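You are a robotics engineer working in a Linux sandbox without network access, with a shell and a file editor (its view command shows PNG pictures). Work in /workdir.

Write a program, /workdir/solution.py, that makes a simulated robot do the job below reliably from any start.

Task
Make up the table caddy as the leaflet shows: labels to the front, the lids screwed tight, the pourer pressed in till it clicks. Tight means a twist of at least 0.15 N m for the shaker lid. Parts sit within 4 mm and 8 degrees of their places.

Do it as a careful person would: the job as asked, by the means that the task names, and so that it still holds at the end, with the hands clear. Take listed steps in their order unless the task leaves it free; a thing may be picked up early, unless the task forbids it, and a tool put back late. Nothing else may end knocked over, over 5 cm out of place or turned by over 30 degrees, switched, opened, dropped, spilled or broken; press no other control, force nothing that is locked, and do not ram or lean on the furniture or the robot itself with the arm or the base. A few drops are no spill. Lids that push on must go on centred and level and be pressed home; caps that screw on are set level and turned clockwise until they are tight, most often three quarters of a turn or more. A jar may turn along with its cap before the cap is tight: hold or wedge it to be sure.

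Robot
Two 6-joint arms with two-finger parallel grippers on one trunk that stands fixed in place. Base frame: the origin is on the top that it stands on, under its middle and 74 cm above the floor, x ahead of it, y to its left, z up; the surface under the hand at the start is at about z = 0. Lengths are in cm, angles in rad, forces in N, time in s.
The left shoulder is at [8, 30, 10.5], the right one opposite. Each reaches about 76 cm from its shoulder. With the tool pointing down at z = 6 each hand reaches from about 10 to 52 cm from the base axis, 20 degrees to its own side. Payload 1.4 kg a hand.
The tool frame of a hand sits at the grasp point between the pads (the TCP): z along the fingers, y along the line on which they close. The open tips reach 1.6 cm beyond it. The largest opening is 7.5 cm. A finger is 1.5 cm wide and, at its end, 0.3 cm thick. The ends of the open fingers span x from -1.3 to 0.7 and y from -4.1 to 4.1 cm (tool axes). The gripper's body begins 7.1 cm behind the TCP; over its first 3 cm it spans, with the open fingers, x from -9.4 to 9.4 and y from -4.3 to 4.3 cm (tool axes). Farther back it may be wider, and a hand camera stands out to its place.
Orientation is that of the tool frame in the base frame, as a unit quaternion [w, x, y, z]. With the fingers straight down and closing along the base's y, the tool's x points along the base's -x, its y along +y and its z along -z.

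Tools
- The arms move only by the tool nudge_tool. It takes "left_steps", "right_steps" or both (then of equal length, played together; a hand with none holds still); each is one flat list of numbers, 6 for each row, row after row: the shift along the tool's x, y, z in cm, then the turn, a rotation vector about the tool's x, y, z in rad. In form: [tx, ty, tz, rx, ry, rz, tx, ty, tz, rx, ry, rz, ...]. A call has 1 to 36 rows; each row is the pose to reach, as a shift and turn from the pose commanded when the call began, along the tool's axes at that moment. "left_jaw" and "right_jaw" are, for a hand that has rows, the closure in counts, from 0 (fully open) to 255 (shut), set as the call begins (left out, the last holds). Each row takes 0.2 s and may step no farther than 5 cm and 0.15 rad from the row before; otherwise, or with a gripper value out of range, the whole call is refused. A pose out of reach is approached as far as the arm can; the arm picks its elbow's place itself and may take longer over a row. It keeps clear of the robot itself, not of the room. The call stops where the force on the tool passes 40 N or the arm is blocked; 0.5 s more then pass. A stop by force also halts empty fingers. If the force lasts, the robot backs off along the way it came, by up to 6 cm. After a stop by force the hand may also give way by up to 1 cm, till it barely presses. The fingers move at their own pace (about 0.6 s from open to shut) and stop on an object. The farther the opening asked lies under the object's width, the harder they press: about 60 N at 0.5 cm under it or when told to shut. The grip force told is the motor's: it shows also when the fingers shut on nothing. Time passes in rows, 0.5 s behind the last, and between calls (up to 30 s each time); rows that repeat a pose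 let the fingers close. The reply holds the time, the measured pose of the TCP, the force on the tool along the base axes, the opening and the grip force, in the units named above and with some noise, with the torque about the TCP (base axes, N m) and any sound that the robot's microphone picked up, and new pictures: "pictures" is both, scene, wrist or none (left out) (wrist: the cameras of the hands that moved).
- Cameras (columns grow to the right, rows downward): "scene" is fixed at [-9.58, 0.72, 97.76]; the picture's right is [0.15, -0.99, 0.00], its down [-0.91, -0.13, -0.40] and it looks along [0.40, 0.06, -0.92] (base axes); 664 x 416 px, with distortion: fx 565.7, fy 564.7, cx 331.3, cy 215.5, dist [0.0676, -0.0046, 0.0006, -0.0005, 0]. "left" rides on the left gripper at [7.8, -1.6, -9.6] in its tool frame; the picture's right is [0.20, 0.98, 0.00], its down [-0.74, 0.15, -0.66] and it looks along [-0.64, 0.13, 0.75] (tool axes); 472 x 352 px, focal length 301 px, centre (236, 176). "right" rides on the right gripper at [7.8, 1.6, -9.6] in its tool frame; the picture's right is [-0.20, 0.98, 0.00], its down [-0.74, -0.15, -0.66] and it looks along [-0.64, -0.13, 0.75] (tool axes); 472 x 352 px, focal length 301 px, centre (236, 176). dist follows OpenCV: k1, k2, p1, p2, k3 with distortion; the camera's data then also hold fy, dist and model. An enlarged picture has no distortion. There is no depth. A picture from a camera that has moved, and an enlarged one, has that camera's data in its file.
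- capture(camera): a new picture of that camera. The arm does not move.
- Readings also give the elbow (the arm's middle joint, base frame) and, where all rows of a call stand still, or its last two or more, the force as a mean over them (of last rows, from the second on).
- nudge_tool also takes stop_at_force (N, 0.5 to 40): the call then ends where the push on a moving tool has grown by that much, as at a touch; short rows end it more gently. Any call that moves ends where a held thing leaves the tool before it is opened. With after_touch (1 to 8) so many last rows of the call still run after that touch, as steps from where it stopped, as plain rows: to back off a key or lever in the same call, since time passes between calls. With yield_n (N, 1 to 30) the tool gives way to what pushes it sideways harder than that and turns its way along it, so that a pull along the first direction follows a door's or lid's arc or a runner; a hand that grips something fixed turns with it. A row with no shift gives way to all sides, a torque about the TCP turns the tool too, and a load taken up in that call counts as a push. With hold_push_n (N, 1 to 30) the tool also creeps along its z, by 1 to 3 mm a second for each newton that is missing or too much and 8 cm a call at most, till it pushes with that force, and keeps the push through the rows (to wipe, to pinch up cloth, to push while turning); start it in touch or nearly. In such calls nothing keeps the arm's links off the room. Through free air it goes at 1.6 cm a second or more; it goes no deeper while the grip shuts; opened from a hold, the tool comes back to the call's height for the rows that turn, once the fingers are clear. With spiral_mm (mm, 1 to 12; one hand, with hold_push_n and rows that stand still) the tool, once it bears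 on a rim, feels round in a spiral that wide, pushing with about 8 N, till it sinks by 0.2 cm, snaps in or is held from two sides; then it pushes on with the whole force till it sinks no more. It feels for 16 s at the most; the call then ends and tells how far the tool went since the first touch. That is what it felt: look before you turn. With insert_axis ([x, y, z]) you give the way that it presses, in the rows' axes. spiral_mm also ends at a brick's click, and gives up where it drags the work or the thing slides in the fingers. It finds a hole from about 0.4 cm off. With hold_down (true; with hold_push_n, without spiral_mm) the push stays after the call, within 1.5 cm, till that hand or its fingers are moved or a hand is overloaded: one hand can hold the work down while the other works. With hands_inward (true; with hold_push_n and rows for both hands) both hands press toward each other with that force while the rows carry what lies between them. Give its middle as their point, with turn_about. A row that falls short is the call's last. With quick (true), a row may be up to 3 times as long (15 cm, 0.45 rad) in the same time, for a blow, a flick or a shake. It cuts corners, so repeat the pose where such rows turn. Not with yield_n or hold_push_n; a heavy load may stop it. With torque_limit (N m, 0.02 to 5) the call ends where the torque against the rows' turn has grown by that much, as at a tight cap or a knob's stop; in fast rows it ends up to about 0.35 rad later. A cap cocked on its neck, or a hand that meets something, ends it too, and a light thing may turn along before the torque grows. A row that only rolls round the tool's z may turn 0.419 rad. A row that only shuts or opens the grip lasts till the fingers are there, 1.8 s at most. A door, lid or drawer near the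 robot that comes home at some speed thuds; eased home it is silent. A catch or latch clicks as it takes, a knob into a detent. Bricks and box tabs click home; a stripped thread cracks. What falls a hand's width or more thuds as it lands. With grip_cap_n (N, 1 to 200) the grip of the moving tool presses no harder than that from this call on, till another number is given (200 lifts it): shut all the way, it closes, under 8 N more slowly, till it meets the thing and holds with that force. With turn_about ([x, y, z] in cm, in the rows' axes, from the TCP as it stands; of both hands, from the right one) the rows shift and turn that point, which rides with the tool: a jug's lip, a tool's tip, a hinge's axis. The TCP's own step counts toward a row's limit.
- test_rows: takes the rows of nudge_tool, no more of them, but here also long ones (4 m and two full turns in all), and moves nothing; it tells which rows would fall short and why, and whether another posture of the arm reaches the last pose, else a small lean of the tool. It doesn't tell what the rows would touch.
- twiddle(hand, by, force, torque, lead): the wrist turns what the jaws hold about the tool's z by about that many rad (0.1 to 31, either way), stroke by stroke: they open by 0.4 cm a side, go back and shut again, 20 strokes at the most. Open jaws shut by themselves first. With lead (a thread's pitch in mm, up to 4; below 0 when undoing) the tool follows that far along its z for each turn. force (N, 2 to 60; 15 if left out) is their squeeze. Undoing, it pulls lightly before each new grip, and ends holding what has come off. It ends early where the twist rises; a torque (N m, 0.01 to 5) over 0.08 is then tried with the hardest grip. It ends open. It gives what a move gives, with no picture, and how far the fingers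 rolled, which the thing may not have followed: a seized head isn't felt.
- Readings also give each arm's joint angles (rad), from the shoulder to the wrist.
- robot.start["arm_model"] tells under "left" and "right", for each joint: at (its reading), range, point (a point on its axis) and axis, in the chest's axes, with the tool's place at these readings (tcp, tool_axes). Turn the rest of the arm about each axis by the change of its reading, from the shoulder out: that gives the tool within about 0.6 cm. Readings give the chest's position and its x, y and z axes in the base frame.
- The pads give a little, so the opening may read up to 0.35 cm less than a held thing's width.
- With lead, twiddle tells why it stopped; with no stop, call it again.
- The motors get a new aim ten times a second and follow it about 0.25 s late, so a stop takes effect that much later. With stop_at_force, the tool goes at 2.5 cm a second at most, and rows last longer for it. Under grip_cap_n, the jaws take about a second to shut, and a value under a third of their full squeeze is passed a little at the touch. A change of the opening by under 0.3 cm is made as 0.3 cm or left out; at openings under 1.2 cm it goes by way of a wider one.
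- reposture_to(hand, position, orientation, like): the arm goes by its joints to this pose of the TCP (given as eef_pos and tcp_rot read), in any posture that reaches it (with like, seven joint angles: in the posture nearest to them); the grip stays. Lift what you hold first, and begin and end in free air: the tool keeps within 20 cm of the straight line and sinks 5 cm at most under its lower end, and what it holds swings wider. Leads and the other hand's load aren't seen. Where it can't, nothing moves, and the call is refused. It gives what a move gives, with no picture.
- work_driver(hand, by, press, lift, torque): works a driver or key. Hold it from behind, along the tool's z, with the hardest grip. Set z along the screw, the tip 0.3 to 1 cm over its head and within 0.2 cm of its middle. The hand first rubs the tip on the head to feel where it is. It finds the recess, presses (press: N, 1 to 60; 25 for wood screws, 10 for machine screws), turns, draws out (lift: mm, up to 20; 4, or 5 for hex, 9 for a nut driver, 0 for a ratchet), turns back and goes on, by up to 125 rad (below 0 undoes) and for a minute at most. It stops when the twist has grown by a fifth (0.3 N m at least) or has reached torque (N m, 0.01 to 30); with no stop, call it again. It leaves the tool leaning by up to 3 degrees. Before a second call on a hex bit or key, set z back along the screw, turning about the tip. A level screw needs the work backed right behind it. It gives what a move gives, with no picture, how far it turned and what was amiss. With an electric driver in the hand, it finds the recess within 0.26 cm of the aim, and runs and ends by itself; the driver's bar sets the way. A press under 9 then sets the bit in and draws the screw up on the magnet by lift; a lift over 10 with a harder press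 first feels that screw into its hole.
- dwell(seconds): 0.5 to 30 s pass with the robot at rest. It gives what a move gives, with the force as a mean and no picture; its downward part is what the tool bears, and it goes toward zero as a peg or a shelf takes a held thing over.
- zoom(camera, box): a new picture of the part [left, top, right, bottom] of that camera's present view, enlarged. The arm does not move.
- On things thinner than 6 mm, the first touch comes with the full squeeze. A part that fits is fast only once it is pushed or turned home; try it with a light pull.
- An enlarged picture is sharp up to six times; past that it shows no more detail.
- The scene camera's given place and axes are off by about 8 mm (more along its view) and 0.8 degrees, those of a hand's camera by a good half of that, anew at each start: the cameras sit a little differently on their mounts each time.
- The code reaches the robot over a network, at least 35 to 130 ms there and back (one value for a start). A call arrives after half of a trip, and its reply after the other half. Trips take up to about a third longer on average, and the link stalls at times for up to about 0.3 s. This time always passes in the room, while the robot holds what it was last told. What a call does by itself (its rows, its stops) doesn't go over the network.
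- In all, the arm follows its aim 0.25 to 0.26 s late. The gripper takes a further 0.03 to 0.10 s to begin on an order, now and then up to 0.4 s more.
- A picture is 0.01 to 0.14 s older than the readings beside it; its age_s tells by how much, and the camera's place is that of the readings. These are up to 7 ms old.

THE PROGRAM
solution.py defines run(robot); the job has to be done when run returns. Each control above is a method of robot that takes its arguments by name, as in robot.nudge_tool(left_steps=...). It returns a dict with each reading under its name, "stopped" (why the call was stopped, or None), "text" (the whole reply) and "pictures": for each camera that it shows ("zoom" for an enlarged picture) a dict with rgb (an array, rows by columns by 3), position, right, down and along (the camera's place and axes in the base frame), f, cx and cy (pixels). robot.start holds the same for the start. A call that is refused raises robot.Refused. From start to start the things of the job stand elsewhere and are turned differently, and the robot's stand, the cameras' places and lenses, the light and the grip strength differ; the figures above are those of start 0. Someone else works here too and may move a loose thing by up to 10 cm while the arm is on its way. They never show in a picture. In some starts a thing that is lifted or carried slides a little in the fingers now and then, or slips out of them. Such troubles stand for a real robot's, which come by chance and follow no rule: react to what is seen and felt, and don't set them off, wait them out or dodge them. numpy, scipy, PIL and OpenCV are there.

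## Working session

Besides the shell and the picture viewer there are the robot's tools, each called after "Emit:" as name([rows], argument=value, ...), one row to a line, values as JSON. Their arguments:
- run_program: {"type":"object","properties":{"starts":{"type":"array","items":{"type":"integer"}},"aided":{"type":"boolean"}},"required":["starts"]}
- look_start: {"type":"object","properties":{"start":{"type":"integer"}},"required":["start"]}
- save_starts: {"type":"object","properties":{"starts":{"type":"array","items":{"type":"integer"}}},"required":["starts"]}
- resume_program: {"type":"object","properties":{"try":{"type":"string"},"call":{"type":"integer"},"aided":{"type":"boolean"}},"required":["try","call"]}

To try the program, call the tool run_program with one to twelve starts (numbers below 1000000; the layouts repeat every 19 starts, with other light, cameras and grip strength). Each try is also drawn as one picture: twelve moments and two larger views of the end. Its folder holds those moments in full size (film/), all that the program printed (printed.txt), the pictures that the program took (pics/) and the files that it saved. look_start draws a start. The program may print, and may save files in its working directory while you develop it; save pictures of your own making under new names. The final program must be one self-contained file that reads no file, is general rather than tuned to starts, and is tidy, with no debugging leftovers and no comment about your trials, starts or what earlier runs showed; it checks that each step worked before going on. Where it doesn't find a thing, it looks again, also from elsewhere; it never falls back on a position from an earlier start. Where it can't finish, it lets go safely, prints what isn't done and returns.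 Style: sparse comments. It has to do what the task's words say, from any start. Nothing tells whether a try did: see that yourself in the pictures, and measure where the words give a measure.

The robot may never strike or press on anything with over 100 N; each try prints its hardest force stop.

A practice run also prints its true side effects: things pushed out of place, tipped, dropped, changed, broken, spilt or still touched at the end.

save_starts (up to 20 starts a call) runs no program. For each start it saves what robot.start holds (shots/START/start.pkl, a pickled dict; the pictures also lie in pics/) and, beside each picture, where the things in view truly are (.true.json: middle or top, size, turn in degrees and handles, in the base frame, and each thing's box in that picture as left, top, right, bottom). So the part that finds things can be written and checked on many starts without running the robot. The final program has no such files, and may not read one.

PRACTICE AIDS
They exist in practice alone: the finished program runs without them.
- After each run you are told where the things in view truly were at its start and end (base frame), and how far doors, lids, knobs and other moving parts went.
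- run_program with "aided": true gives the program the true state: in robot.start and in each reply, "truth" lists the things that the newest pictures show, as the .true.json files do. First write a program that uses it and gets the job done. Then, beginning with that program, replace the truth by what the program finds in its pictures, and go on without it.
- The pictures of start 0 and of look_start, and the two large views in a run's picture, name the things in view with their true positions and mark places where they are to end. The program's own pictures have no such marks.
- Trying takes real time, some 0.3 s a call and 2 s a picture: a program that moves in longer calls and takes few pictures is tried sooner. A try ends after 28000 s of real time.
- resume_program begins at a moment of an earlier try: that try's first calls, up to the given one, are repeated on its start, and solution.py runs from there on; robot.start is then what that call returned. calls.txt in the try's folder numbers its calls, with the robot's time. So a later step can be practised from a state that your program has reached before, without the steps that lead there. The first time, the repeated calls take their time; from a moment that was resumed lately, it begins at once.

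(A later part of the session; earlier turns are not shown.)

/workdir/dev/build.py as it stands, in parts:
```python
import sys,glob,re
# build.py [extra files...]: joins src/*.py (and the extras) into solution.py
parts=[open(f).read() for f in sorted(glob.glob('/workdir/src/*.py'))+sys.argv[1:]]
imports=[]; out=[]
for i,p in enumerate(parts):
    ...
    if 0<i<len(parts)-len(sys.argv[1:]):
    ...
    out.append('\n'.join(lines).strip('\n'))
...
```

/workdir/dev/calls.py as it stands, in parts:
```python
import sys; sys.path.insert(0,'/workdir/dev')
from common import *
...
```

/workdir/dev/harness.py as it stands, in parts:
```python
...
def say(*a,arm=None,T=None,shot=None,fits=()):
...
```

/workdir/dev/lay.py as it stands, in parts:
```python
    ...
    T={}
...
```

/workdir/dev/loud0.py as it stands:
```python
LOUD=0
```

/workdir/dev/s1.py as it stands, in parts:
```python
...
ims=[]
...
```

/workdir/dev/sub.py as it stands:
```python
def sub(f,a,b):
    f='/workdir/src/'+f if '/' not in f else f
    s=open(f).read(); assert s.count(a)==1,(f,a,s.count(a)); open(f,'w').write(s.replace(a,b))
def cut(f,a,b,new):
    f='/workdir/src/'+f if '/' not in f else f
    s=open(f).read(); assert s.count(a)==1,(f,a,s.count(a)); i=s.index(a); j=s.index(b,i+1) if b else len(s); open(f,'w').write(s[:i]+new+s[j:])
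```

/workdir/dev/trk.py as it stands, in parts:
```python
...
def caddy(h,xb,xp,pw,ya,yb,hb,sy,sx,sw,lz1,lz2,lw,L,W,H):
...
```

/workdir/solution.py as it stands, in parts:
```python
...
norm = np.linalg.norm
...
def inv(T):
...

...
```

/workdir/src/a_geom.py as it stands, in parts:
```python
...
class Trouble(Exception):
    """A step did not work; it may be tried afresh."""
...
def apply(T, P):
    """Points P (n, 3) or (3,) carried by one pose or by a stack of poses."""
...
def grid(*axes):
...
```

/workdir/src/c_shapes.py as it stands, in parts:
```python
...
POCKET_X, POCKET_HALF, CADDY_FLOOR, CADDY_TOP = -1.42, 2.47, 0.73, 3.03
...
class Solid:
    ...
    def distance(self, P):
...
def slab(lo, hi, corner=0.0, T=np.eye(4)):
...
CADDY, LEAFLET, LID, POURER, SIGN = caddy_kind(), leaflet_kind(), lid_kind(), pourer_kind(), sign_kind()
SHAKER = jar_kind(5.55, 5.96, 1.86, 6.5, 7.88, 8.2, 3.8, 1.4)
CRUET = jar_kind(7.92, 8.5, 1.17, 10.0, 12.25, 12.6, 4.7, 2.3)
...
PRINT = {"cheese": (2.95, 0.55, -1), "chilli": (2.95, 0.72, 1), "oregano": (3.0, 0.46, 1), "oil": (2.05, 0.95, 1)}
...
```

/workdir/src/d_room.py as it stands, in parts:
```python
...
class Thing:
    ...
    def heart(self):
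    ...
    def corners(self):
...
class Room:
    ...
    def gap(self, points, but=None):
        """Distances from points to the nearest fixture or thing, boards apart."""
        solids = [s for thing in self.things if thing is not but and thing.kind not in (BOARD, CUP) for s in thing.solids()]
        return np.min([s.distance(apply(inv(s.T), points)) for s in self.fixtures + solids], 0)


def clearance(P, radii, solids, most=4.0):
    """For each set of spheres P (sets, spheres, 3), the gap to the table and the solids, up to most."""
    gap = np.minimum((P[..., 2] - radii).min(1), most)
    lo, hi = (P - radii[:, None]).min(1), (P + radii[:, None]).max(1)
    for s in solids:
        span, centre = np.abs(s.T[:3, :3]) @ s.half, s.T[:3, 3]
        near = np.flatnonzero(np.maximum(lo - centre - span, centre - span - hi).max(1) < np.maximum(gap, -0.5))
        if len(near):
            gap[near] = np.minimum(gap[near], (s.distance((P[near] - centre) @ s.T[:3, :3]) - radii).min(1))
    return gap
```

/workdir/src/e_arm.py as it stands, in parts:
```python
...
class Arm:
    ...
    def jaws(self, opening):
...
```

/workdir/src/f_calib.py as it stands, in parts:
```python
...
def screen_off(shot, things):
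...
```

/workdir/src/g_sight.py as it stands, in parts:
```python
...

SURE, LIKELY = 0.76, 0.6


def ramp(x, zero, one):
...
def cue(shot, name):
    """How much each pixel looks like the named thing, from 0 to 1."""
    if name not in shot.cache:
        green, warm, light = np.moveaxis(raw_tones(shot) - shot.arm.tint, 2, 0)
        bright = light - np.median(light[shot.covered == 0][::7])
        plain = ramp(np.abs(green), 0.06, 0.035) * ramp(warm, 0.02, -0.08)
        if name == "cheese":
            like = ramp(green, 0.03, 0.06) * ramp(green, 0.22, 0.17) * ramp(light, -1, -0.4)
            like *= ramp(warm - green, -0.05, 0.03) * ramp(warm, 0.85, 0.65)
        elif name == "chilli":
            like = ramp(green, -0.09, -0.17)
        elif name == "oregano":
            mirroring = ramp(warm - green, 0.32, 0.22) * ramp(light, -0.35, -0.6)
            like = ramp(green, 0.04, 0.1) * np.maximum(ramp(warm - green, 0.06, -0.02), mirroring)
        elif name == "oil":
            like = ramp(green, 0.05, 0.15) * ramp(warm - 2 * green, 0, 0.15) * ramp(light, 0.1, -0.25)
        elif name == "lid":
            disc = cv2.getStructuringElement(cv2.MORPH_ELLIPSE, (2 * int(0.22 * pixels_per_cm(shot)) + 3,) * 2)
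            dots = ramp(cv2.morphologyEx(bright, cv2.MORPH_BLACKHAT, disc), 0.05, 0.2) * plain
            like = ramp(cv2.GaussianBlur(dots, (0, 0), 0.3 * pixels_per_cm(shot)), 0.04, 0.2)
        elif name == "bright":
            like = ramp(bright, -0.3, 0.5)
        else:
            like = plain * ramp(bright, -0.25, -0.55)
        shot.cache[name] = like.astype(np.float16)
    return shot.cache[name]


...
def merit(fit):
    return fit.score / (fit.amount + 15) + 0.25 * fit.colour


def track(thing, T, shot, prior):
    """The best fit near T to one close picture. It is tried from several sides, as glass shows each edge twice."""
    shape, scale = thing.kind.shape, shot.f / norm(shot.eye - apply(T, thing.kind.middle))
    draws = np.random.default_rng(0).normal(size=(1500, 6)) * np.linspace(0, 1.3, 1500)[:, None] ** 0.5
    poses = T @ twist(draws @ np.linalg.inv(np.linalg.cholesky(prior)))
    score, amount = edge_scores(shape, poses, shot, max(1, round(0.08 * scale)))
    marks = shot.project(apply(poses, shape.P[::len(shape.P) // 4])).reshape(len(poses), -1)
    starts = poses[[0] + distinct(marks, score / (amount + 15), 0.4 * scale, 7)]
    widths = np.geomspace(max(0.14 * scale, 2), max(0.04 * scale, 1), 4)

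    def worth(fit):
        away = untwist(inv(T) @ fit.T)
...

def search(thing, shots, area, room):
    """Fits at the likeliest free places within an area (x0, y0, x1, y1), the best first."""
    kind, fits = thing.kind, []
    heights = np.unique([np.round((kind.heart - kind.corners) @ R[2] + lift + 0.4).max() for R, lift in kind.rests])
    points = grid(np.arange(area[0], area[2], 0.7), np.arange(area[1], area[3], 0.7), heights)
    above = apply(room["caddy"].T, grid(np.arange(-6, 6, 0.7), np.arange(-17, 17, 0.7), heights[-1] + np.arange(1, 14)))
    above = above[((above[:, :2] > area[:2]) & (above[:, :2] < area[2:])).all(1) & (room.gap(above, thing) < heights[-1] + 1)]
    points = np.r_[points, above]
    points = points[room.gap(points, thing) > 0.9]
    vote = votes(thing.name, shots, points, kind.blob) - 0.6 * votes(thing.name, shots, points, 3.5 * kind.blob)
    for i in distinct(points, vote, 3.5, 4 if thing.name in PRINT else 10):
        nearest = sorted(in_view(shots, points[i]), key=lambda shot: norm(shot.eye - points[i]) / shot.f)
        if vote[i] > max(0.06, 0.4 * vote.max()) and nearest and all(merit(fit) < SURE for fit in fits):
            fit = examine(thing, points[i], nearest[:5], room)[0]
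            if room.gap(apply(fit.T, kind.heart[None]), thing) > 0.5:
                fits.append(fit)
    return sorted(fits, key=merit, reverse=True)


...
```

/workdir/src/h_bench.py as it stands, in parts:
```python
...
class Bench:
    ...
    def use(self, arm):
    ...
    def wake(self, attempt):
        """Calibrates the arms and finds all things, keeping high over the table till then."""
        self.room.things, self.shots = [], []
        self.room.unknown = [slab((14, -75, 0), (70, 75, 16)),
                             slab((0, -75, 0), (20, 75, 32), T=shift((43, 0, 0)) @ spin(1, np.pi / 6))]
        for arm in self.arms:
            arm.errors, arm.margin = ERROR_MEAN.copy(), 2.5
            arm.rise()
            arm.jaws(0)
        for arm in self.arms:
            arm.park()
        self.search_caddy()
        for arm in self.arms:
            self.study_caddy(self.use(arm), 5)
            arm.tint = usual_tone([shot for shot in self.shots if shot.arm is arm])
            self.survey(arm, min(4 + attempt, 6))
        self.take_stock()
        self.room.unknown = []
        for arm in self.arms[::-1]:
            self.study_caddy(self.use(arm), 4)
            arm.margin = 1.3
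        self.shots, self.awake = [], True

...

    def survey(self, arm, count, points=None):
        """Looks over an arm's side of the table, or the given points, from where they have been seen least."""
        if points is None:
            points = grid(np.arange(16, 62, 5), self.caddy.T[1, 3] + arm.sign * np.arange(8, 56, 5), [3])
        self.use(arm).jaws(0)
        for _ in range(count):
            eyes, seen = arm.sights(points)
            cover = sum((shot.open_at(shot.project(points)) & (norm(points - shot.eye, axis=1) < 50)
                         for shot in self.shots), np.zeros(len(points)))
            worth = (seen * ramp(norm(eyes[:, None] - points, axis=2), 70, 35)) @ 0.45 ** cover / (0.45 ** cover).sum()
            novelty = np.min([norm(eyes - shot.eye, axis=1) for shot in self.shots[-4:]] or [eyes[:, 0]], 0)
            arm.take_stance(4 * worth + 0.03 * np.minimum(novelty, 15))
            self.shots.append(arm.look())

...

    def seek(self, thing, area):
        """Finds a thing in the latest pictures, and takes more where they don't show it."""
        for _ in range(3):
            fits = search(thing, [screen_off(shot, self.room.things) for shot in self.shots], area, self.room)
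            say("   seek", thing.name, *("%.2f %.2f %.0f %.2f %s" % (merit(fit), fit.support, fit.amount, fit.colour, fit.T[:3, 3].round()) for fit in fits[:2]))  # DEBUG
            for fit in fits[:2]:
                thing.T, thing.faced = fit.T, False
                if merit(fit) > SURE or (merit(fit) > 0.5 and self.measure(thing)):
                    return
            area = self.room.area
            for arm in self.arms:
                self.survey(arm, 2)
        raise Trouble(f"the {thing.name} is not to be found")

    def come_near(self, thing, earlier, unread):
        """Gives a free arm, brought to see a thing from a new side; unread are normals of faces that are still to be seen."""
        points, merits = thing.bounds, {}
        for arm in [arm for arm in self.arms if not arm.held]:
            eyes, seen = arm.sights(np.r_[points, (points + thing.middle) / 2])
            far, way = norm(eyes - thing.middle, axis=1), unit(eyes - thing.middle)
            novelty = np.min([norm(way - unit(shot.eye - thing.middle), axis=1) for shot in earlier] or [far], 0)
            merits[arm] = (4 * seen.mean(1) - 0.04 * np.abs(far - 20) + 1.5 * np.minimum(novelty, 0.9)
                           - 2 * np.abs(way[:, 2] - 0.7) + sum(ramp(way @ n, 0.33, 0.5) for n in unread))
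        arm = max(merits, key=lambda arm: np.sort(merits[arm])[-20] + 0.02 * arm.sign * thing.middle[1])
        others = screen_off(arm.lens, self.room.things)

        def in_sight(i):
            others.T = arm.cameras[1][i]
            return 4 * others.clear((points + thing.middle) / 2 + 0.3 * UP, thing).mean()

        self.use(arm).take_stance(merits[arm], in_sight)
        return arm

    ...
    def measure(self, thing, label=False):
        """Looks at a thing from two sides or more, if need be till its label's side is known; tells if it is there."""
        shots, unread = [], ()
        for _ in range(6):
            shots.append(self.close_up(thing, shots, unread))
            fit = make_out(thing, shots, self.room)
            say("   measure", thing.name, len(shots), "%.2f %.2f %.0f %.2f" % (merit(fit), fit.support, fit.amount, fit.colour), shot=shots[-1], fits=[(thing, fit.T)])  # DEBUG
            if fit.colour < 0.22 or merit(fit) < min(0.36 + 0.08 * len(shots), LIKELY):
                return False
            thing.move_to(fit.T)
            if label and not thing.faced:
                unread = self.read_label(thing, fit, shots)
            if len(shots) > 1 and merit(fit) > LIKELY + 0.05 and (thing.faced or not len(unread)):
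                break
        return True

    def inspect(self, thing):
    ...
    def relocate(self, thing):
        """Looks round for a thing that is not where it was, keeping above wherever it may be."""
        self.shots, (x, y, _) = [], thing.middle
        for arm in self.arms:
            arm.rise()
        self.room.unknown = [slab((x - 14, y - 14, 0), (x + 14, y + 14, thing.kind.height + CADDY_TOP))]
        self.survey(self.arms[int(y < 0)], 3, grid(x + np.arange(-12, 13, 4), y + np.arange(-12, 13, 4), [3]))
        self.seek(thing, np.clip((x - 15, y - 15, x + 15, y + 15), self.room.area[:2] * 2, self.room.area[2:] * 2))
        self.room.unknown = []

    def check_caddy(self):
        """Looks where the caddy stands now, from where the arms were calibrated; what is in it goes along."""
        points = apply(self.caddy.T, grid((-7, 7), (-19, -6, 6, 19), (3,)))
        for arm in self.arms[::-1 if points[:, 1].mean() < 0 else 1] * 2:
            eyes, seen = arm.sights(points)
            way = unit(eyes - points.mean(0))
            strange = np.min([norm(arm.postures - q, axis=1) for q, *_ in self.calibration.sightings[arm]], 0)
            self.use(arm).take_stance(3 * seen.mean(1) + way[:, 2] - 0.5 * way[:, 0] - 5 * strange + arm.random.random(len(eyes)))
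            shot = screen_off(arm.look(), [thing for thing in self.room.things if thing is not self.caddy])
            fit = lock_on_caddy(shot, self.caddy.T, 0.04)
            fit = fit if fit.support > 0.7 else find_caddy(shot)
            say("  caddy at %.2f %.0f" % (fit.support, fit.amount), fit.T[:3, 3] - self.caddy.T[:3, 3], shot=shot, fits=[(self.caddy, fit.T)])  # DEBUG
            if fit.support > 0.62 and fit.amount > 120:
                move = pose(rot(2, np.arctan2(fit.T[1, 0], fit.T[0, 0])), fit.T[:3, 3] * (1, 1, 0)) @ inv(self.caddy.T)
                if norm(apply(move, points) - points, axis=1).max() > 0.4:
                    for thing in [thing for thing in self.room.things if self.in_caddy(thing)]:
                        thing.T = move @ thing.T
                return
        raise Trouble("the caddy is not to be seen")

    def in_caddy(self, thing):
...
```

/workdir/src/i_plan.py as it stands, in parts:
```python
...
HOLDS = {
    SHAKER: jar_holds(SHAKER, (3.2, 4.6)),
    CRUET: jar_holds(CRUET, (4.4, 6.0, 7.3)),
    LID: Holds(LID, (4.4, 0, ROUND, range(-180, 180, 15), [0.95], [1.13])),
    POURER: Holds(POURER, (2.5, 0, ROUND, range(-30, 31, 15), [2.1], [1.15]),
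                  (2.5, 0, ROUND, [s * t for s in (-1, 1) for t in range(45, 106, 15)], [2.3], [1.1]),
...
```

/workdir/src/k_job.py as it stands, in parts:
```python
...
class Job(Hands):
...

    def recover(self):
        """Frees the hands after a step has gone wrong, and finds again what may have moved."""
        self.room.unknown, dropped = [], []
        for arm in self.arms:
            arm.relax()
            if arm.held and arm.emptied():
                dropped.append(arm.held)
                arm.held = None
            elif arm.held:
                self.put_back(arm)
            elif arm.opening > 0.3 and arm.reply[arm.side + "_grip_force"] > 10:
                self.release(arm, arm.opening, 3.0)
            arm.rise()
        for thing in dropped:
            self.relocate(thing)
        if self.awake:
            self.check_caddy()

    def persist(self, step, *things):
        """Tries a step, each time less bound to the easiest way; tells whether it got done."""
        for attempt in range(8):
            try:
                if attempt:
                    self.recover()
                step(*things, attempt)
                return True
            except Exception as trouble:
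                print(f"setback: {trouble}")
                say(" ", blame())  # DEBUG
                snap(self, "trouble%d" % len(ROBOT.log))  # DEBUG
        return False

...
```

```bash
cd /workdir && export OMP_NUM_THREADS=1 && cat > /tmp/e.py <<'EOF'
import sys; sys.path.insert(0,'/workdir/dev')
from sub import *
sub('g_sight.py','plain = ramp(np.abs(green), 0.06, 0.035) * ramp(warm, 0.02, -0.08)','plain = ramp(np.abs(green), 0.06, 0.035) * ramp(warm, 0.1, -0.08)')
sub('g_sight.py','like = plain * ramp(bright, -0.25, -0.55)','like = plain * ramp(bright, -0.2, -0.55)')
sub('g_sight.py','''SURE, LIKELY = 0.76, 0.6

''','''LIKELY = 0.6

''')
sub('g_sight.py','''    return fit.score / (fit.amount + 15) + 0.25 * fit.colour

''','''    return fit.score / (fit.amount + 15) + 0.25 * fit.colour


def sure(fit):
    return merit(fit) > 0.76 and fit.support > 0.58 and fit.amount > 200


def plausible(thing, fit, looks):
    """Whether so many close looks bear a fit out: glass by its contents' colour, other things by their edges."""
    if thing.name in PRINT:
        return fit.colour > min(0.12 * looks, 0.3) and merit(fit) > min(0.36 + 0.08 * looks, LIKELY)
    return fit.support > min(0.48 + 0.06 * looks, 0.62)

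''')
sub('g_sight.py','def search(thing, shots, area, room):','def search(thing, shots, area, room, ruled_out=()):')
sub('g_sight.py','''    points = points[room.gap(points, thing) > 0.9]
''','''    points = points[(room.gap(points, thing) > 0.9) & np.all([norm(points - spot, axis=1) > 3 for spot in ruled_out], 0)]
''')
sub('g_sight.py','all(merit(fit) < SURE for fit in fits)','not any(map(sure, fits))')
sub('g_sight.py','''            if room.gap(apply(fit.T, kind.heart[None]), thing) > 0.5:''','''            if room.vacant(thing, fit.T):''')
sub('d_room.py','''        return np.min([s.distance(apply(inv(s.T), points)) for s in self.fixtures + solids], 0)
''','''        return np.min([s.distance(apply(inv(s.T), points)) for s in self.fixtures + solids], 0)

    def vacant(self, thing, T):
        """Whether a thing can be at T without being inside another."""
        gaps = self.gap(apply(T, np.array([thing.kind.heart, thing.kind.corners[-1] * (0, 0, 1)])), thing)
        return gaps.min() > 0.3
''')
cut('h_bench.py','    def survey(self','        self.use(arm).jaws(0)','''    def survey(self, arm, count, area=None):
        """Looks over an arm's side of the table, or an area (x0, y0, x1, y1), from where it has been seen least."""
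        near, far = sorted(self.caddy.T[1, 3] + arm.sign * np.array([6, 53]))
        x0, y0, x1, y1 = (16, near, 61, far) if area is None else area
        points = grid(np.linspace(x0, x1, 9), np.linspace(y0, y1, 9), (2, 11))
''')
sub('h_bench.py','self.survey(arm, min(4 + attempt, 6))','self.survey(arm, 6)')
cut('h_bench.py','    def seek(self','    def come_near','''    def seek(self, thing, area):
        """Finds a thing in the latest pictures, and takes more where they don't show it."""
        last_seen, ruled_out = thing.T, []
        for _ in range(4):
            fits = search(thing, [screen_off(shot, self.room.things) for shot in self.shots], area, self.room, ruled_out)
            say("   seek", thing.name, *("%.2f %.2f %.0f %.2f %s" % (merit(fit), fit.support, fit.amount, fit.colour, fit.T[:3, 3].round()) for fit in fits[:3]))  # DEBUG
            for fit in [fit for fit in fits if merit(fit) > 0.5][:3]:
                thing.T, thing.faced = fit.T, False
                if sure(fit) or self.measure(thing):
                    return
                ruled_out.append(apply(fit.T, thing.kind.heart))
            thing.T, area = last_seen, self.room.area
            for arm in self.arms:
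                self.survey(arm, 2)
        raise Trouble(f"the {thing.name} is not to be found")

''')
sub('h_bench.py','''            if fit.colour < 0.22 or merit(fit) < min(0.36 + 0.08 * len(shots), LIKELY):
''','''            if not (plausible(thing, fit, len(shots)) and self.room.vacant(thing, fit.T)):
''')
cut('h_bench.py','        self.room.unknown = [slab((x - 14','    def check_caddy','''        self.room.unknown = [slab((x - 14, y - 14, 0), (x + 14, y + 14, thing.kind.height + CADDY_TOP))]
        area = np.clip((x - 15, y - 15, x + 15, y + 15), self.room.area[:2] * 2, self.room.area[2:] * 2)
        try:
            self.survey(self.arms[int(y < 0)], 4, area)
            self.seek(thing, area)
        finally:
            self.room.unknown = []

''')
EOF
python /tmp/e.py && python - <<'EOF'
import sys; sys.path[:0]=['/workdir/src']
from k_job import *
for k in (SHAKER,CRUET,LID,POURER,SIGN): print(k.heart, k.corners[-1], k.middle)
EOF
python dev/s2.py sign,pourer,lid '0[23]*' > v/s2b.txt; grep sign v/s2b.txt | cut -c1-130;  grep -v sign v/s2b.txt | awk '$4!=0 || $7<"m0.76" || $13>"m0.68"' | cut -c1-130
```

```text
[ 1.38777878e-17 -1.38777878e-17  2.96500000e+00] [ 1.92233915 -0.38237703  8.2       ] [0.  0.  4.1]
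[ 1.38777878e-17 -1.38777878e-17  4.15000000e+00] [ 1.24559731 -0.24776471 12.6       ] [0.  0.  6.3]
[-5.89805982e-17  7.41594286e-17  1.79000000e+00] [ 2.15772762 -0.42919871  1.8       ] [0.  0.  0.9]
[-6.93889390e-17 -6.07153217e-18  1.37666667e+00] [ 0.44135338 -0.08779064  6.4       ] [0.  0.  3.2]
[ 0.     0.    11.525] [ 0.24  2.78 14.15] [0.    0.    7.075]
022_start20 sign rank 0 4s T0.2 m0.89 s0.79 a167 c0.66 | F m0.61 s0.58 a182 c0.31 | F m0.56 s0.38 a200 c0.85
022_start21 sign rank 0 3s T0.4 m0.88 s0.74 a397 c0.67 | F m0.44 s0.43 a268 c0.15 | F m0.42 s0.93 a5 c0.73
023_start20 sign rank 0 2s T0.3 m0.88 s0.77 a275 c0.63 | F m0.50 s0.49 a196 c0.18 | F m0.43 s0.34 a270 c0.42
023_start22 sign rank 0 2s T0.1 m0.81 s0.68 a339 c0.67 | F m0.54 s0.50 a207 c0.26 | F m0.35 s0.33 a442 c0.14
023_start24 sign rank 0 2s T0.2 m0.88 s0.78 a235 c0.59 | F m0.50 s0.42 a181 c0.41
023_start26 sign rank 0 2s T0.4 m0.89 s0.75 a255 c0.71 | F m0.62 s0.55 a187 c0.47 | F m0.52 s0.47 a118 c0.43
024_start21 sign rank 0 2s T0.4 m0.86 s0.73 a352 c0.65 | F m0.36 s0.32 a335 c0.20
024_start24 sign rank 0 2s T0.3 m0.90 s0.76 a367 c0.68 | F m0.50 s0.43 a182 c0.40
024_start30 sign rank 0 2s T0.1 m0.90 s0.78 a204 c0.70 | F m0.69 s0.70 a117 c0.29 | F m0.39 s0.34 a93 c0.38
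024_start31 sign rank 0 2s T0.3 m0.90 s0.77 a236 c0.70 | F m0.39 s0.31 a392 c0.34
027_start25 sign rank 0 3s T0.2 m0.82 s0.68 a357 c0.67 | T0.2 m0.74 s0.60 a356 c0.67 | F m0.44 s0.41 a107 c0.32
027_start27 sign rank 0 4s T0.1 m0.87 s0.81 a93 c0.71 | F m0.74 s0.86 a29 c0.70 | F m0.67 s0.80 a22 c0.77
027_start29 sign rank 0 6s T0.2 m0.85 s0.75 a193 c0.62 | F m0.71 s0.80 a38 c0.54 | T2.1 m0.50 s0.43 a170 c0.41
027_start32 sign rank 0 5s T0.2 m0.87 s0.75 a314 c0.64 | T1.5 m0.62 s0.48 a270 c0.64 | F m0.49 s0.46 a227 c0.24
027_start34 sign rank 0 2s T0.2 m0.87 s0.74 a312 c0.66 | F m0.54 s0.47 a81 c0.60
028_start28 sign rank 0 5s T1.9 m0.68 s0.61 a103 c0.57 | F m0.63 s0.86 a28 c0.28 | F m0.60 s0.52 a81 c0.66
028_start33 sign rank 0 2s T0.2 m0.86 s0.74 a422 c0.57 | F m0.34 s0.30 a361 c0.23
028_start35 sign rank 0 3s T0.1 m0.84 s0.72 a327 c0.58 | F m0.76 s0.79 a49 c0.62 | F m0.47 s0.43 a308 c0.27
028_start36 sign rank 0 3s T0.2 m0.90 s0.74 a437 c0.75 | F m0.45 s0.36 a293 c0.45
029_start33 sign rank 0 2s T0.1 m0.88 s0.75 a465 c0.63 | F m0.42 s0.36 a425 c0.28
029_start37 sign rank 0 2s T0.5 m0.77 s0.62 a225 c0.76 | F m0.49 s0.37 a270 c0.54
029_start38 sign rank 0 2s T0.3 m0.83 s0.70 a341 c0.67 | F m0.60 s0.63 a101 c0.18 | F m0.34 s0.28 a382 c0.29
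029_start42 sign rank 0 3s T0.3 m0.83 s0.74 a398 c0.49 | F m0.47 s0.44 a275 c0.19 | F m0.33 s0.28 a205 c0.26
030_start43 sign rank 0 5s T0.3 m0.89 s0.75 a283 c0.68 | F m0.78 s0.76 a65 c0.67 | T1.4 m0.58 s0.47 a101 c0.70
030_start44 sign rank 4 4s F m0.63 s0.58 a76 c0.59 | F m0.62 s0.73 a21 c0.79 | F m0.44 s0.39 a138 c0.36
030_start45 sign rank 0 2s T0.4 m0.92 s0.77 a346 c0.72 | F m0.32 s0.28 a114 c0.31
030_start46 sign rank 0 3s T0.1 m0.84 s0.77 a205 c0.48 | F m0.69 s0.74 a27 c0.84 | T2.2 m0.65 s0.56 a221 c0.50
023_start20 lid rank 0 2s T0.1 m0.74 s0.69 a228 c0.38 | F m0.48 s0.40 a338 c0.41 | F m0.48 s0.48 a244 c0.09
023_start26 lid rank 0 1s T0.1 m0.96 s0.78 a347 c0.83 | T0.1 m0.95 s0.77 a194 c0.94
023_start26 lid rank 0 1s T0.1 m0.95 s0.77 a194 c0.94 | T0.1 m0.89 s0.77 a284 c0.63
024_start24 lid rank 0 1s T0.2 m0.92 s0.77 a290 c0.74 | F m0.70 s0.57 a350 c0.63
024_start31 lid rank 0 2s T0.2 m0.96 s0.83 a137 c0.86 | T0.2 m0.92 s0.79 a130 c0.86 | T0.2 m0.80 s0.71 a330 c0.47
024_start31 lid rank 0 2s T0.2 m0.92 s0.79 a130 c0.86 | T0.2 m0.80 s0.71 a330 c0.47 | F m0.45 s0.35 a338 c0.46
027_start27 lid rank 0 1s T0.1 m0.92 s0.76 a148 c0.89 | T0.3 m0.82 s0.73 a280 c0.52 | F m0.38 s0.28 a258 c0.49
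028_start33 lid rank 0 3s T0.3 m0.89 s0.78 a177 c0.68 | T0.3 m0.85 s0.74 a225 c0.60 | T0.3 m0.78 s0.71 a189 c0.51
028_start33 lid rank 0 2s T0.3 m0.85 s0.74 a225 c0.60 | T0.3 m0.78 s0.71 a189 c0.51 | T0.2 m0.75 s0.68 a262 c0.41
028_start33 lid rank 0 2s T0.2 m0.75 s0.68 a262 c0.41 | T0.3 m0.68 s0.66 a322 c0.17 | F m0.41 s0.33 a415 c0.38
028_start35 lid rank 0 2s T0.1 m0.87 s0.72 a185 c0.80 | T0.2 m0.82 s0.70 a357 c0.61 | F m0.47 s0.35 a424 c0.52
028_start36 lid rank 0 1s T0.1 m0.99 s0.82 a193 c0.92 | T0.2 m0.93 s0.77 a296 c0.81
029_start33 lid rank 0 3s T0.3 m0.88 s0.77 a179 c0.68 | T0.2 m0.85 s0.74 a187 c0.67 | T0.5 m0.62 s0.58 a278 c0.30
029_start33 lid rank 0 2s T0.5 m0.62 s0.58 a278 c0.30 | F m0.44 s0.37 a389 c0.34 | F m0.35 s0.32 a373 c0.16
029_start33 pourer rank 0 3s T2.5 m0.60 s0.45 a479 c0.64 | F m0.57 s0.50 a354 c0.38
029_start37 lid rank 0 1s T0.1 m0.89 s0.78 a286 c0.60 | T0.2 m0.88 s0.75 a199 c0.73 | F m0.59 s0.44 a354 c0.67
029_start38 lid rank 0 1s T0.1 m0.91 s0.77 a152 c0.84 | T0.2 m0.81 s0.69 a231 c0.65 | F m0.52 s0.39 a415 c0.60
030_start46 lid rank 0 2s T0.1 m0.88 s0.72 a188 c0.86 | T0.5 m0.75 s0.70 a307 c0.36 | F m0.51 s0.42 a348 c0.42
030_start46 lid rank 0 3s T0.3 m0.77 s0.71 a294 c0.39 | T0.5 m0.75 s0.70 a307 c0.36 | F m0.51 s0.42 a348 c0.42
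```

```bash
cd /workdir && export OMP_NUM_THREADS=1 && cat > /tmp/e.py <<'EOF'
import sys; sys.path.insert(0,'/workdir/dev')
from sub import *
cut('d_room.py','    def vacant(self','\n\ndef clearance','''    def taken(self, thing, T):
        """Whether a thing at T would lie where one of its like is known to be."""
        middle = apply(T, thing.kind.middle)
        return any(other is not thing and other.kind is thing.kind and norm(other.middle - middle) < 1.5 for other in self.things)
''')
sub('g_sight.py','''            if room.vacant(thing, fit.T):''','''            if room.gap(apply(fit.T, kind.heart[None]), thing) > 0.5:''')
sub('h_bench.py','''            if not (plausible(thing, fit, len(shots)) and self.room.vacant(thing, fit.T)):
''','''            if not plausible(thing, fit, len(shots)) or self.room.taken(thing, fit.T):
''')
sub('k_job.py','''    def recover(self):
''','''    def recover(self, attempt):
''')
sub('k_job.py','''        if self.awake:
            self.check_caddy()
''','''        if self.awake:
            self.check_caddy()
        if self.awake and attempt in (2, 5):
            for thing in [thing for thing in self.room.things if thing.kind in HOLDS and not self.in_caddy(thing)]:
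                with contextlib.suppress(Trouble):
                    self.inspect(thing)
''')
sub('k_job.py','self.recover()','self.recover(attempt)')
sub('k_job.py','self.room.unknown, dropped = [], []','dropped = []')
EOF
python /tmp/e.py; grep -n "unknown" src/*.py; grep -n "take_stock\|fixtures" src/*.py | head -20
```

```text
src/d_room.py:58:        self.things, self.unknown = [], []
src/d_room.py:78:        return self.fixtures + self.unknown + [s for thing in self.things if thing not in skip for s in thing.solids()]
src/h_bench.py:28:        self.room.unknown = [slab((14, -75, 0), (70, 75, 16)),
src/h_bench.py:42:        self.room.unknown = []
src/h_bench.py:200:        self.room.unknown = [slab((x - 14, y - 14, 0), (x + 14, y + 14, thing.kind.height + CADDY_TOP))]
src/h_bench.py:206:            self.room.unknown = []
src/d_room.py:64:        self.fixtures = [slab((-40, -13, 0), (9, 13, 100)), slab((back, -200, 0), (200, 200, 100)),
src/d_room.py:67:        self.fixtures += [slab((-4, y - 10, 0), (10, y + 10, 1)) for y in (-30, 30)]
src/d_room.py:68:        self.fixtures += [slab((-1, y - 7, 0), (13, y + 7, 17), 7) for y in (-30, 30)]
src/d_room.py:78:        return self.fixtures + self.unknown + [s for thing in self.things if thing not in skip for s in thing.solids()]
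src/d_room.py:94:        return np.min([s.distance(apply(inv(s.T), points)) for s in self.fixtures + solids], 0)
src/h_bench.py:41:        self.take_stock()
src/h_bench.py:102:    def take_stock(self):
```

```bash
cd /workdir && export OMP_NUM_THREADS=1 && python dev/build.py dev/loud0.py dev/harness.py && python -c "import solution"
```

```text
(no output)
```

Emit:
run_program(starts=[44,47,48,49,50,51], aided=true)

```text
start 44: the program ran to its end; ended at 1788 s after 830 calls; force stops 0; side effects: none; picture: runs/031_start44/film.png
truly, at the start (base frame, cm): cheese shaker middle [42.7, 20.1, 4.9], turned -135.0 degrees; chilli shaker middle [32.4, 24.4, 4.9], turned 120.0 degrees; oregano shaker middle [50.9, -28.1, 2.3], turned 12.0 degrees; oil cruet middle [42.3, -46.7, 2.3], turned -159.0 degrees; table number sign middle [31.1, -29.4, 8.4], turned -82.0 degrees; shaker lid middle [25.7, 21.8, 1.7], turned -90.0 degrees; shaker lid middle [27.2, 33.8, 1.7], turned -75.0 degrees; shaker lid middle [22.9, -25.4, 1.7], turned -86.0 degrees; oil pourer middle [24.1, -34.4, 4.1], turned -86.0 degrees; sign rest middle [30.8, -29.5, 2.6], turned -82.0 degrees; white parts board middle [31.7, 26.0, 0.4], turned -90.0 degrees; grey parts board middle [31.2, -29.3, 1.1], turned -86.0 degrees; table caddy middle [32.7, -2.0, 2.5], turned -90.0 degrees; napkin middle [31.2, -57.1, 1.6], its own corners [[35.2, -60.3, 0.1], [30.0, -66.2, 1.7], [20.8, -54.1, 0.1], [41.0, -44.4, 0.0]], 34% lying open; caddy leaflet middle [58.2, -2.0, 13.3], turned -90.0 degrees
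truly, at the end (base frame, cm): chilli shaker middle [31.3, 1.8, 5.1], turned -91.0 degrees; oregano shaker middle [31.2, -5.8, 5.1], turned -91.0 degrees; oil cruet middle [31.2, -13.6, 7.3], turned -89.0 degrees; table number sign middle [36.3, -1.9, 8.1], turned -90.0 degrees; shaker lid middle [31.2, -5.8, 8.9], turned -3.0 degrees; shaker lid middle [31.3, 1.8, 8.9], turned -5.0 degrees; oil pourer middle [31.2, -13.6, 15.4], turned 50.0 degrees; napkin middle [31.2, -57.1, 1.6], its own corners [[35.2, -60.3, 0.1], [30.0, -66.2, 1.7], [20.8, -54.1, 0.1], [41.0, -44.4, 0.2]], 34% lying open; sign rest middle [30.8, -29.5, 2.6], turned -82.0 degrees; grey parts board middle [31.2, -29.3, 1.1], turned -86.0 degrees; white parts board middle [31.7, 26.0, 0.4], turned -90.0 degrees
setback: the oil could not be lifted: stopped in row 9 (left hand): the held thing left the tool; the commanded pose is now the measured one
the caddy is made up
calls 831 cpu 219 MB 682

start 47: the program ran to its end; ended at 1818 s after 863 calls; force stops 0; side effects: none; picture: runs/031_start47/film.png
truly, at the start (base frame, cm): cheese shaker middle [40.8, 27.6, 4.9], turned -71.0 degrees; chilli shaker middle [55.7, 39.5, 2.3], turned 67.0 degrees; oregano shaker middle [46.4, -15.8, 4.9], turned -94.0 degrees; oil cruet middle [37.8, -12.4, 7.1], turned -149.0 degrees; table number sign middle [36.2, -20.0, 8.4], turned -90.0 degrees; shaker lid middle [31.3, 29.1, 1.7], turned -104.0 degrees; shaker lid middle [28.0, -13.4, 1.7], turned 52.0 degrees; oil pourer middle [29.2, -24.5, 4.1], turned -90.0 degrees; white parts board middle [36.7, 36.0, 0.4], turned -90.0 degrees; sign rest middle [36.2, -20.0, 2.6], turned -90.0 degrees; grey parts board middle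 [36.7, -20.0, 1.1], turned -90.0 degrees; napkin middle [36.2, -47.1, 1.6], its own corners [[40.2, -50.3, 0.1], [35.0, -56.2, 1.6], [25.8, -44.1, 0.1], [46.0, -34.5, 0.1]], 34% lying open; table caddy middle [37.7, 8.0, 2.5], turned -90.0 degrees; caddy leaflet middle [62.5, 8.4, 13.3], turned -91.0 degrees
truly, at the end (base frame, cm): cheese shaker middle [36.2, 19.6, 5.1], turned -92.0 degrees; chilli shaker middle [36.3, 12.0, 5.1], turned -90.0 degrees; oregano shaker middle [36.2, 4.2, 5.1], turned -90.0 degrees; oil cruet middle [36.3, -3.6, 7.3], turned -91.0 degrees; table number sign middle [41.5, 8.1, 8.1], turned -90.0 degrees; shaker lid middle [36.2, 19.6, 8.9], turned -12.0 degrees; shaker lid middle [36.2, 4.2, 8.9], turned 45.0 degrees; shaker lid middle [36.3, 12.0, 8.9], turned 176.0 degrees; oil pourer middle [36.3, -3.6, 15.4], turned -47.0 degrees; napkin middle [36.2, -47.1, 1.6], its own corners [[40.2, -50.3, 0.1], [35.0, -56.2, 1.6], [25.8, -44.1, 0.1], [46.0, -34.5, 0.1]], 34% lying open; white parts board middle [36.7, 36.0, 0.4], turned -90.0 degrees; sign rest middle [37.1, -19.6, 2.6], turned -90.0 degrees; grey parts board middle [37.8, -19.6, 1.1], turned -90.0 degrees
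setback: the lid is no longer where it was
setback: the pourer could not be brought over its place
setback: the pourer could not be brought over its place
the caddy is made up
calls 864 cpu 169 MB 621

start 48: the program ran to its end; ended at 1512 s after 718 calls; force stops 0; side effects: none; picture: runs/031_start48/film.png
truly, at the start (base frame, cm): cheese shaker middle [37.8, 25.3, 4.9], turned 87.0 degrees; chilli shaker middle [42.2, 46.1, 2.3], turned 29.0 degrees; oregano shaker middle [45.7, -24.4, 4.9], turned 177.0 degrees; oil cruet middle [38.7, -32.4, 7.1], turned 136.0 degrees; table number sign middle [32.9, -24.8, 8.4], turned -85.0 degrees; shaker lid middle [29.0, 24.4, 1.7], turned -173.0 degrees; shaker lid middle [31.0, 31.2, 1.7], turned 14.0 degrees; shaker lid middle [25.6, -18.9, 1.7], turned -112.0 degrees; oil pourer middle [26.4, -30.0, 4.1], turned -85.0 degrees; white parts board middle [36.7, 31.0, 0.4], turned -90.0 degrees; sign rest middle [32.9, -24.8, 2.6], turned -85.0 degrees; grey parts board middle [33.4, -24.8, 1.1], turned -85.0 degrees; table caddy middle [37.7, 3.0, 2.5], turned -90.0 degrees; caddy leaflet middle [62.0, 8.7, 13.3], turned -89.0 degrees; napkin middle [36.2, -52.1, 1.6], its own corners [[40.2, -55.3, 0.1], [35.0, -61.2, 1.6], [25.8, -49.1, 0.1], [46.0, -39.5, 0.1]], 34% lying open
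truly, at the end (base frame, cm): cheese shaker middle [36.4, 14.8, 5.1], turned -91.0 degrees; chilli shaker middle [36.2, 6.8, 5.1], turned -90.0 degrees; oregano shaker middle [36.2, -1.0, 5.1], turned -90.0 degrees; oil cruet middle [36.2, -8.8, 7.3], turned -90.0 degrees; table number sign middle [41.2, 2.9, 8.1], turned -90.0 degrees; shaker lid middle [36.4, 14.8, 8.9], turned -88.0 degrees; shaker lid middle [36.2, 6.8, 8.9], turned 74.0 degrees; shaker lid middle [36.2, -1.0, 8.9], turned -16.0 degrees; oil pourer middle [36.2, -8.8, 15.4], turned -144.0 degrees; napkin middle [36.2, -52.1, 1.6], its own corners [[40.2, -55.3, 0.1], [35.0, -61.2, 1.6], [25.8, -49.1, 0.1], [46.0, -39.5, 0.1]], 34% lying open; sign rest middle [32.9, -24.8, 2.6], turned -85.0 degrees; white parts board middle [36.7, 31.0, 0.4], turned -90.0 degrees; grey parts board middle [33.4, -24.8, 1.1], turned -85.0 degrees
the caddy is made up
calls 719 cpu 127 MB 490

start 49: the program ran to its end; ended at 1503 s after 572 calls; force stops 0; side effects: none; picture: runs/031_start49/film.png
truly, at the start (base frame, cm): cheese shaker middle [41.2, 22.3, 4.9], turned -177.0 degrees; chilli shaker middle [40.1, 36.4, 4.7], turned 141.0 degrees; oregano shaker middle [46.3, -23.0, 4.9], turned -22.0 degrees; oil cruet middle [36.1, -50.0, 2.4], turned -77.0 degrees; table number sign middle [35.7, -30.1, 8.4], turned -88.0 degrees; shaker lid middle [31.8, 21.5, 1.7], turned -123.0 degrees; shaker lid middle [30.7, 30.2, 1.7], turned -90.0 degrees; shaker lid middle [28.1, -25.9, 1.7], turned -88.0 degrees; oil pourer middle [28.9, -34.8, 4.1], turned -88.0 degrees; sign rest middle [35.7, -30.1, 2.6], turned -88.0 degrees; white parts board middle [36.7, 26.0, 0.4],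 turned -90.0 degrees; grey parts board middle [36.2, -30.0, 1.1], turned -88.0 degrees; table caddy middle [37.7, -2.0, 2.5], turned -90.0 degrees; napkin middle [36.1, -57.5, 1.4], its own corners [[40.2, -60.4, 0.1], [35.0, -66.6, 1.7], [25.7, -54.1, 0.1], [46.0, -44.4, 0.1]], 35% lying open; caddy leaflet middle [62.2, -4.9, 13.3], turned -90.0 degrees
truly, at the end (base frame, cm): cheese shaker middle [36.3, 9.8, 5.1], turned -91.0 degrees; chilli shaker middle [36.2, 1.8, 5.1], turned -89.0 degrees; oregano shaker middle [36.4, -6.0, 5.1], turned -91.0 degrees; oil cruet middle [36.1, -50.0, 2.4], turned -77.0 degrees; shaker lid middle [36.3, 9.8, 8.9], turned -62.0 degrees; shaker lid middle [36.2, 1.8, 8.9], turned -66.0 degrees; shaker lid middle [36.4, -6.0, 8.9], turned -57.0 degrees; napkin middle [36.1, -57.5, 1.4], its own corners [[40.2, -60.4, 0.1], [35.0, -66.6, 1.7], [25.7, -54.1, 0.1], [46.0, -44.4, 0.1]], 35% lying open; grey parts board middle [36.2, -30.0, 1.1], turned -88.0 degrees; white parts board middle [36.7, 26.0, 0.4], turned -90.0 degrees
setback: no arm can bring the oil to its place
setback: no arm can bring the oil to its place
setback: no arm can bring the oil to its place
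setback: no arm can bring the oil to its place
setback: no arm can bring the oil to its place
setback: no arm can bring the oil to its place
setback: no arm can bring the oil to its place
setback: no arm can bring the oil to its place
not done: cruet in its pocket; pourer pressed in; sign in its slot
calls 573 cpu 310 MB 501

start 50: the program ran to its end; ended at 2222 s after 1165 calls; force stops 0; side effects: none; picture: runs/031_start50/film.png
truly, at the start (base frame, cm): cheese shaker middle [56.3, 39.5, 2.3], turned -92.0 degrees; chilli shaker middle [41.8, 34.1, 4.9], turned -47.0 degrees; oregano shaker middle [45.3, -22.2, 4.9], turned 85.0 degrees; oil cruet middle [56.8, -31.0, 3.0], turned -90.0 degrees; table number sign middle [35.7, -24.0, 8.4], turned -93.0 degrees; shaker lid middle [30.7, 26.8, 1.7], turned -90.0 degrees; shaker lid middle [30.7, 35.2, 1.7], turned -90.0 degrees; shaker lid middle [29.2, -20.9, 1.7], turned -99.0 degrees; oil pourer middle [28.5, -28.1, 4.1], turned -93.0 degrees; white parts board middle [36.7, 31.0, 0.4], turned -90.0 degrees; sign rest middle [35.7, -24.0, 2.6], turned -93.0 degrees; grey parts board middle [36.2, -24.0, 1.1], turned -93.0 degrees; napkin middle [36.2, -52.1, 1.6], its own corners [[40.2, -55.3, 0.1], [35.0, -61.2, 1.6], [25.8, -49.1, 0.1], [46.0, -39.5, 0.1]], 34% lying open; table caddy middle [37.7, 3.0, 2.5], turned -90.0 degrees; caddy leaflet middle [61.5, 5.8, 13.3], turned -90.0 degrees
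truly, at the end (base frame, cm): cheese shaker middle [36.0, 14.8, 5.1], turned -90.0 degrees; chilli shaker middle [36.1, 6.7, 5.1], turned -90.0 degrees; oregano shaker middle [36.3, -1.0, 5.1], turned -89.0 degrees; oil cruet middle [36.2, -8.6, 7.3], turned -89.0 degrees; table number sign middle [41.3, 3.1, 8.1], turned -89.0 degrees; shaker lid middle [36.0, 14.8, 8.9], turned 8.0 degrees; shaker lid middle [36.3, -1.0, 8.9], turned -40.0 degrees; shaker lid middle [36.1, 6.7, 8.9], turned 33.0 degrees; oil pourer middle [36.2, -8.6, 15.4], turned 154.0 degrees; napkin middle [36.2, -52.1, 1.6], its own corners [[40.2, -55.3, 0.1], [35.0, -61.2, 1.6], [25.8, -49.1, 0.1], [46.0, -39.5, 0.1]], 34% lying open; sign rest middle [35.7, -24.0, 2.6], turned -93.0 degrees; white parts board middle [36.7, 31.0, 0.4], turned -90.0 degrees; grey parts board middle [36.2, -24.0, 1.1], turned -93.0 degrees
setback: the hand met something on its way to the oil
setback: the hand met something on its way to the oil
setback: the right arm was stopped on its way: stopped in row 7 (right hand): the held thing left the tool; the commanded pose is now the measured one
the caddy is made up
calls 1166 cpu 241 MB 645

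start 51: the program ran to its end; ended at 1811 s after 813 calls; force stops 0; side effects: none; picture: runs/031_start51/film.png
truly, at the start (base frame, cm): cheese shaker middle [47.4, 42.0, 4.9], turned -7.0 degrees; chilli shaker middle [43.3, 54.9, 4.9], turned -113.0 degrees; oregano shaker middle [49.6, 2.1, 2.3], turned -89.0 degrees; oil cruet middle [30.7, -18.8, 7.1], turned -10.0 degrees; table number sign middle [32.6, -10.4, 8.4], turned -98.0 degrees; shaker lid middle [30.7, 41.8, 1.7], turned -90.0 degrees; shaker lid middle [30.7, 50.2, 1.7], turned -90.0 degrees; shaker lid middle [26.6, -4.4, 1.7], turned 116.0 degrees; oil pourer middle [23.4, -12.4, 2.0], turned -21.0 degrees; napkin middle [36.2, -37.1, 1.6], its own corners [[40.2, -40.3, 0.1], [35.0, -46.2, 1.6], [25.8, -34.1, 0.1], [46.0, -24.5, 0.1]], 34% lying open; white parts board middle [36.7, 46.0, 0.4], turned -90.0 degrees; sign rest middle [32.6, -10.4, 2.6], turned -98.0 degrees; grey parts board middle [33.1, -10.4, 1.1], turned -98.0 degrees; table caddy middle [37.7, 18.0, 2.5], turned -90.0 degrees
truly, at the end (base frame, cm): cheese shaker middle [36.3, 29.6, 5.1], turned -90.0 degrees; chilli shaker middle [36.4, 21.8, 5.1], turned -92.0 degrees; oregano shaker middle [36.2, 14.1, 5.1], turned -92.0 degrees; table number sign middle [41.2, 17.9, 8.1], turned -90.0 degrees; shaker lid middle [36.3, 29.6, 8.9], turned 98.0 degrees; shaker lid middle [36.2, 14.1, 8.9], turned -111.0 degrees; shaker lid middle [36.4, 21.8, 8.9], turned 18.0 degrees; oil pourer middle [36.4, 6.4, 15.4], turned 118.0 degrees; napkin middle [36.2, -37.1, 1.6], its own corners [[40.2, -40.3, 0.1], [35.0, -46.2, 1.6], [25.8, -34.1, 0.1], [46.0, -24.5, 0.1]], 34% lying open; white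 parts board middle [36.7, 46.0, 0.4], turned -90.0 degrees; table caddy middle [37.7, 18.0, 2.5], turned -90.0 degrees
the caddy is made up
calls 814 cpu 182 MB 626
```

```bash
cd /workdir && export OMP_NUM_THREADS=1; grep -n "oil" runs/031_start49/lines.txt | head -12 | cut -c1-170; grep snap runs/031_start49/lines.txt | head -9; python dev/lay.py 11 | cut -c1-200
```

```text
1:58    seek oil 0.66 0.50 361 0.70 [ 37. -43.   4.] 0.56 0.45 255 0.56 [ 37. -45.   1.]
2:60    measure oil 1 0.73 0.58 165 0.80 #0 BAD oil d[-0.4  -0.22 -0.12] t90/90 y0
3:62    measure oil 2 0.75 0.60 321 0.72 #1 oil d[-0.05 -0.33 -0.12] t90/90 y0
229:479    measure oil 1 0.72 0.59 161 0.74 #67 BAD oil d[-0.28 -0.37 -0.12] t90/90 y0
231:481    measure oil 2 0.72 0.58 320 0.67 #68 oil d[-0.08 -0.26 -0.12] t90/90 y0
233:483    measure oil 3 0.73 0.57 450 0.71 #69 oil d[ 0.01 -0.28 -0.12] t90/90 y0
238:490    measure oil 1 0.73 0.58 162 0.79 #71 BAD oil d[-0.25 -0.37 -0.12] t90/90 y0 faced
239:492    measure oil 2 0.72 0.58 322 0.68 #72 oil d[-0.08 -0.27 -0.12] t90/90 y0 faced
243:499    measure oil 1 0.72 0.58 160 0.79 #74 BAD oil d[-0.21 -0.39 -0.12] t90/90 y0 faced
244:501    measure oil 2 0.73 0.58 321 0.69 #75 oil d[-0.05 -0.28 -0.12] t90/90 y0 faced
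249:511    measure oil 1 0.73 0.58 161 0.78 #80 BAD oil d[-0.24 -0.43 -0.12] t90/90 y0 faced
250:513    measure oil 2 0.72 0.57 320 0.68 #81 oil d[-0.07 -0.3  -0.12] t90/90 y0 faced
snap wake call 87 MB 501
snap 1 call 129 MB 501
snap 2 call 201 MB 501
snap 3 call 241 MB 501
snap 4 call 309 MB 501
snap 5 call 396 MB 501
snap 6 call 476 MB 501
snap trouble484 call 483 MB 501
snap trouble493 call 492 MB 501
== 11 L [39.65, 29.68, 11.79] [-0.008, 0.0, 1.0, -0.002] R [39.7, -29.9, 12.31] [-0.01, 0.003, 1.0, 0.002] cam [-33.69  73.93 156.28] 565.7
   caddy leaflet [62.2, -4.9, 13.3] y -90.0 t 0 [0.0, 26.5] 
   cheese shaker [41.2, 22.3, 4.9] y -177.0 t 0 [0.8, 9.0] 
   chilli shaker [40.1, 36.4, 4.7] y 141.0 t 16 [-0.2, 9.5] 
   grey parts board [36.2, -30.0, 1.1] y -88.0 t 0 [0.0, 2.3] 
   oil cruet [36.1, -50.0, 2.4] y -77.0 t 90 [0.0, 4.7] 
   oil pourer [28.9, -34.8, 4.1] y -88.0 t 0 [0.9, 7.3] 
   oregano shaker [46.3, -23.0, 4.9] y -22.0 t 0 [0.8, 9.0] 
   shaker lid [28.1, -25.9, 1.7] y -88.0 t 0 [0.8, 2.7] 
   shaker lid [30.7, 30.2, 1.7] y -90.0 t 0 [0.8, 2.7] 
   sign rest [35.7, -30.1, 2.6] y -88.0 t 0 [0.8, 4.3] 
   table caddy [37.7, -2.0, 2.5] y -90.0 t 0 [0.0, 5.0] 
   table number sign [35.7, -30.1, 8.4] y -88.0 t 0 [1.3, 15.5] 
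   white parts board [36.7, 26.0, 0.4] y -90.0 t 0 [0.0, 0.8] 
```

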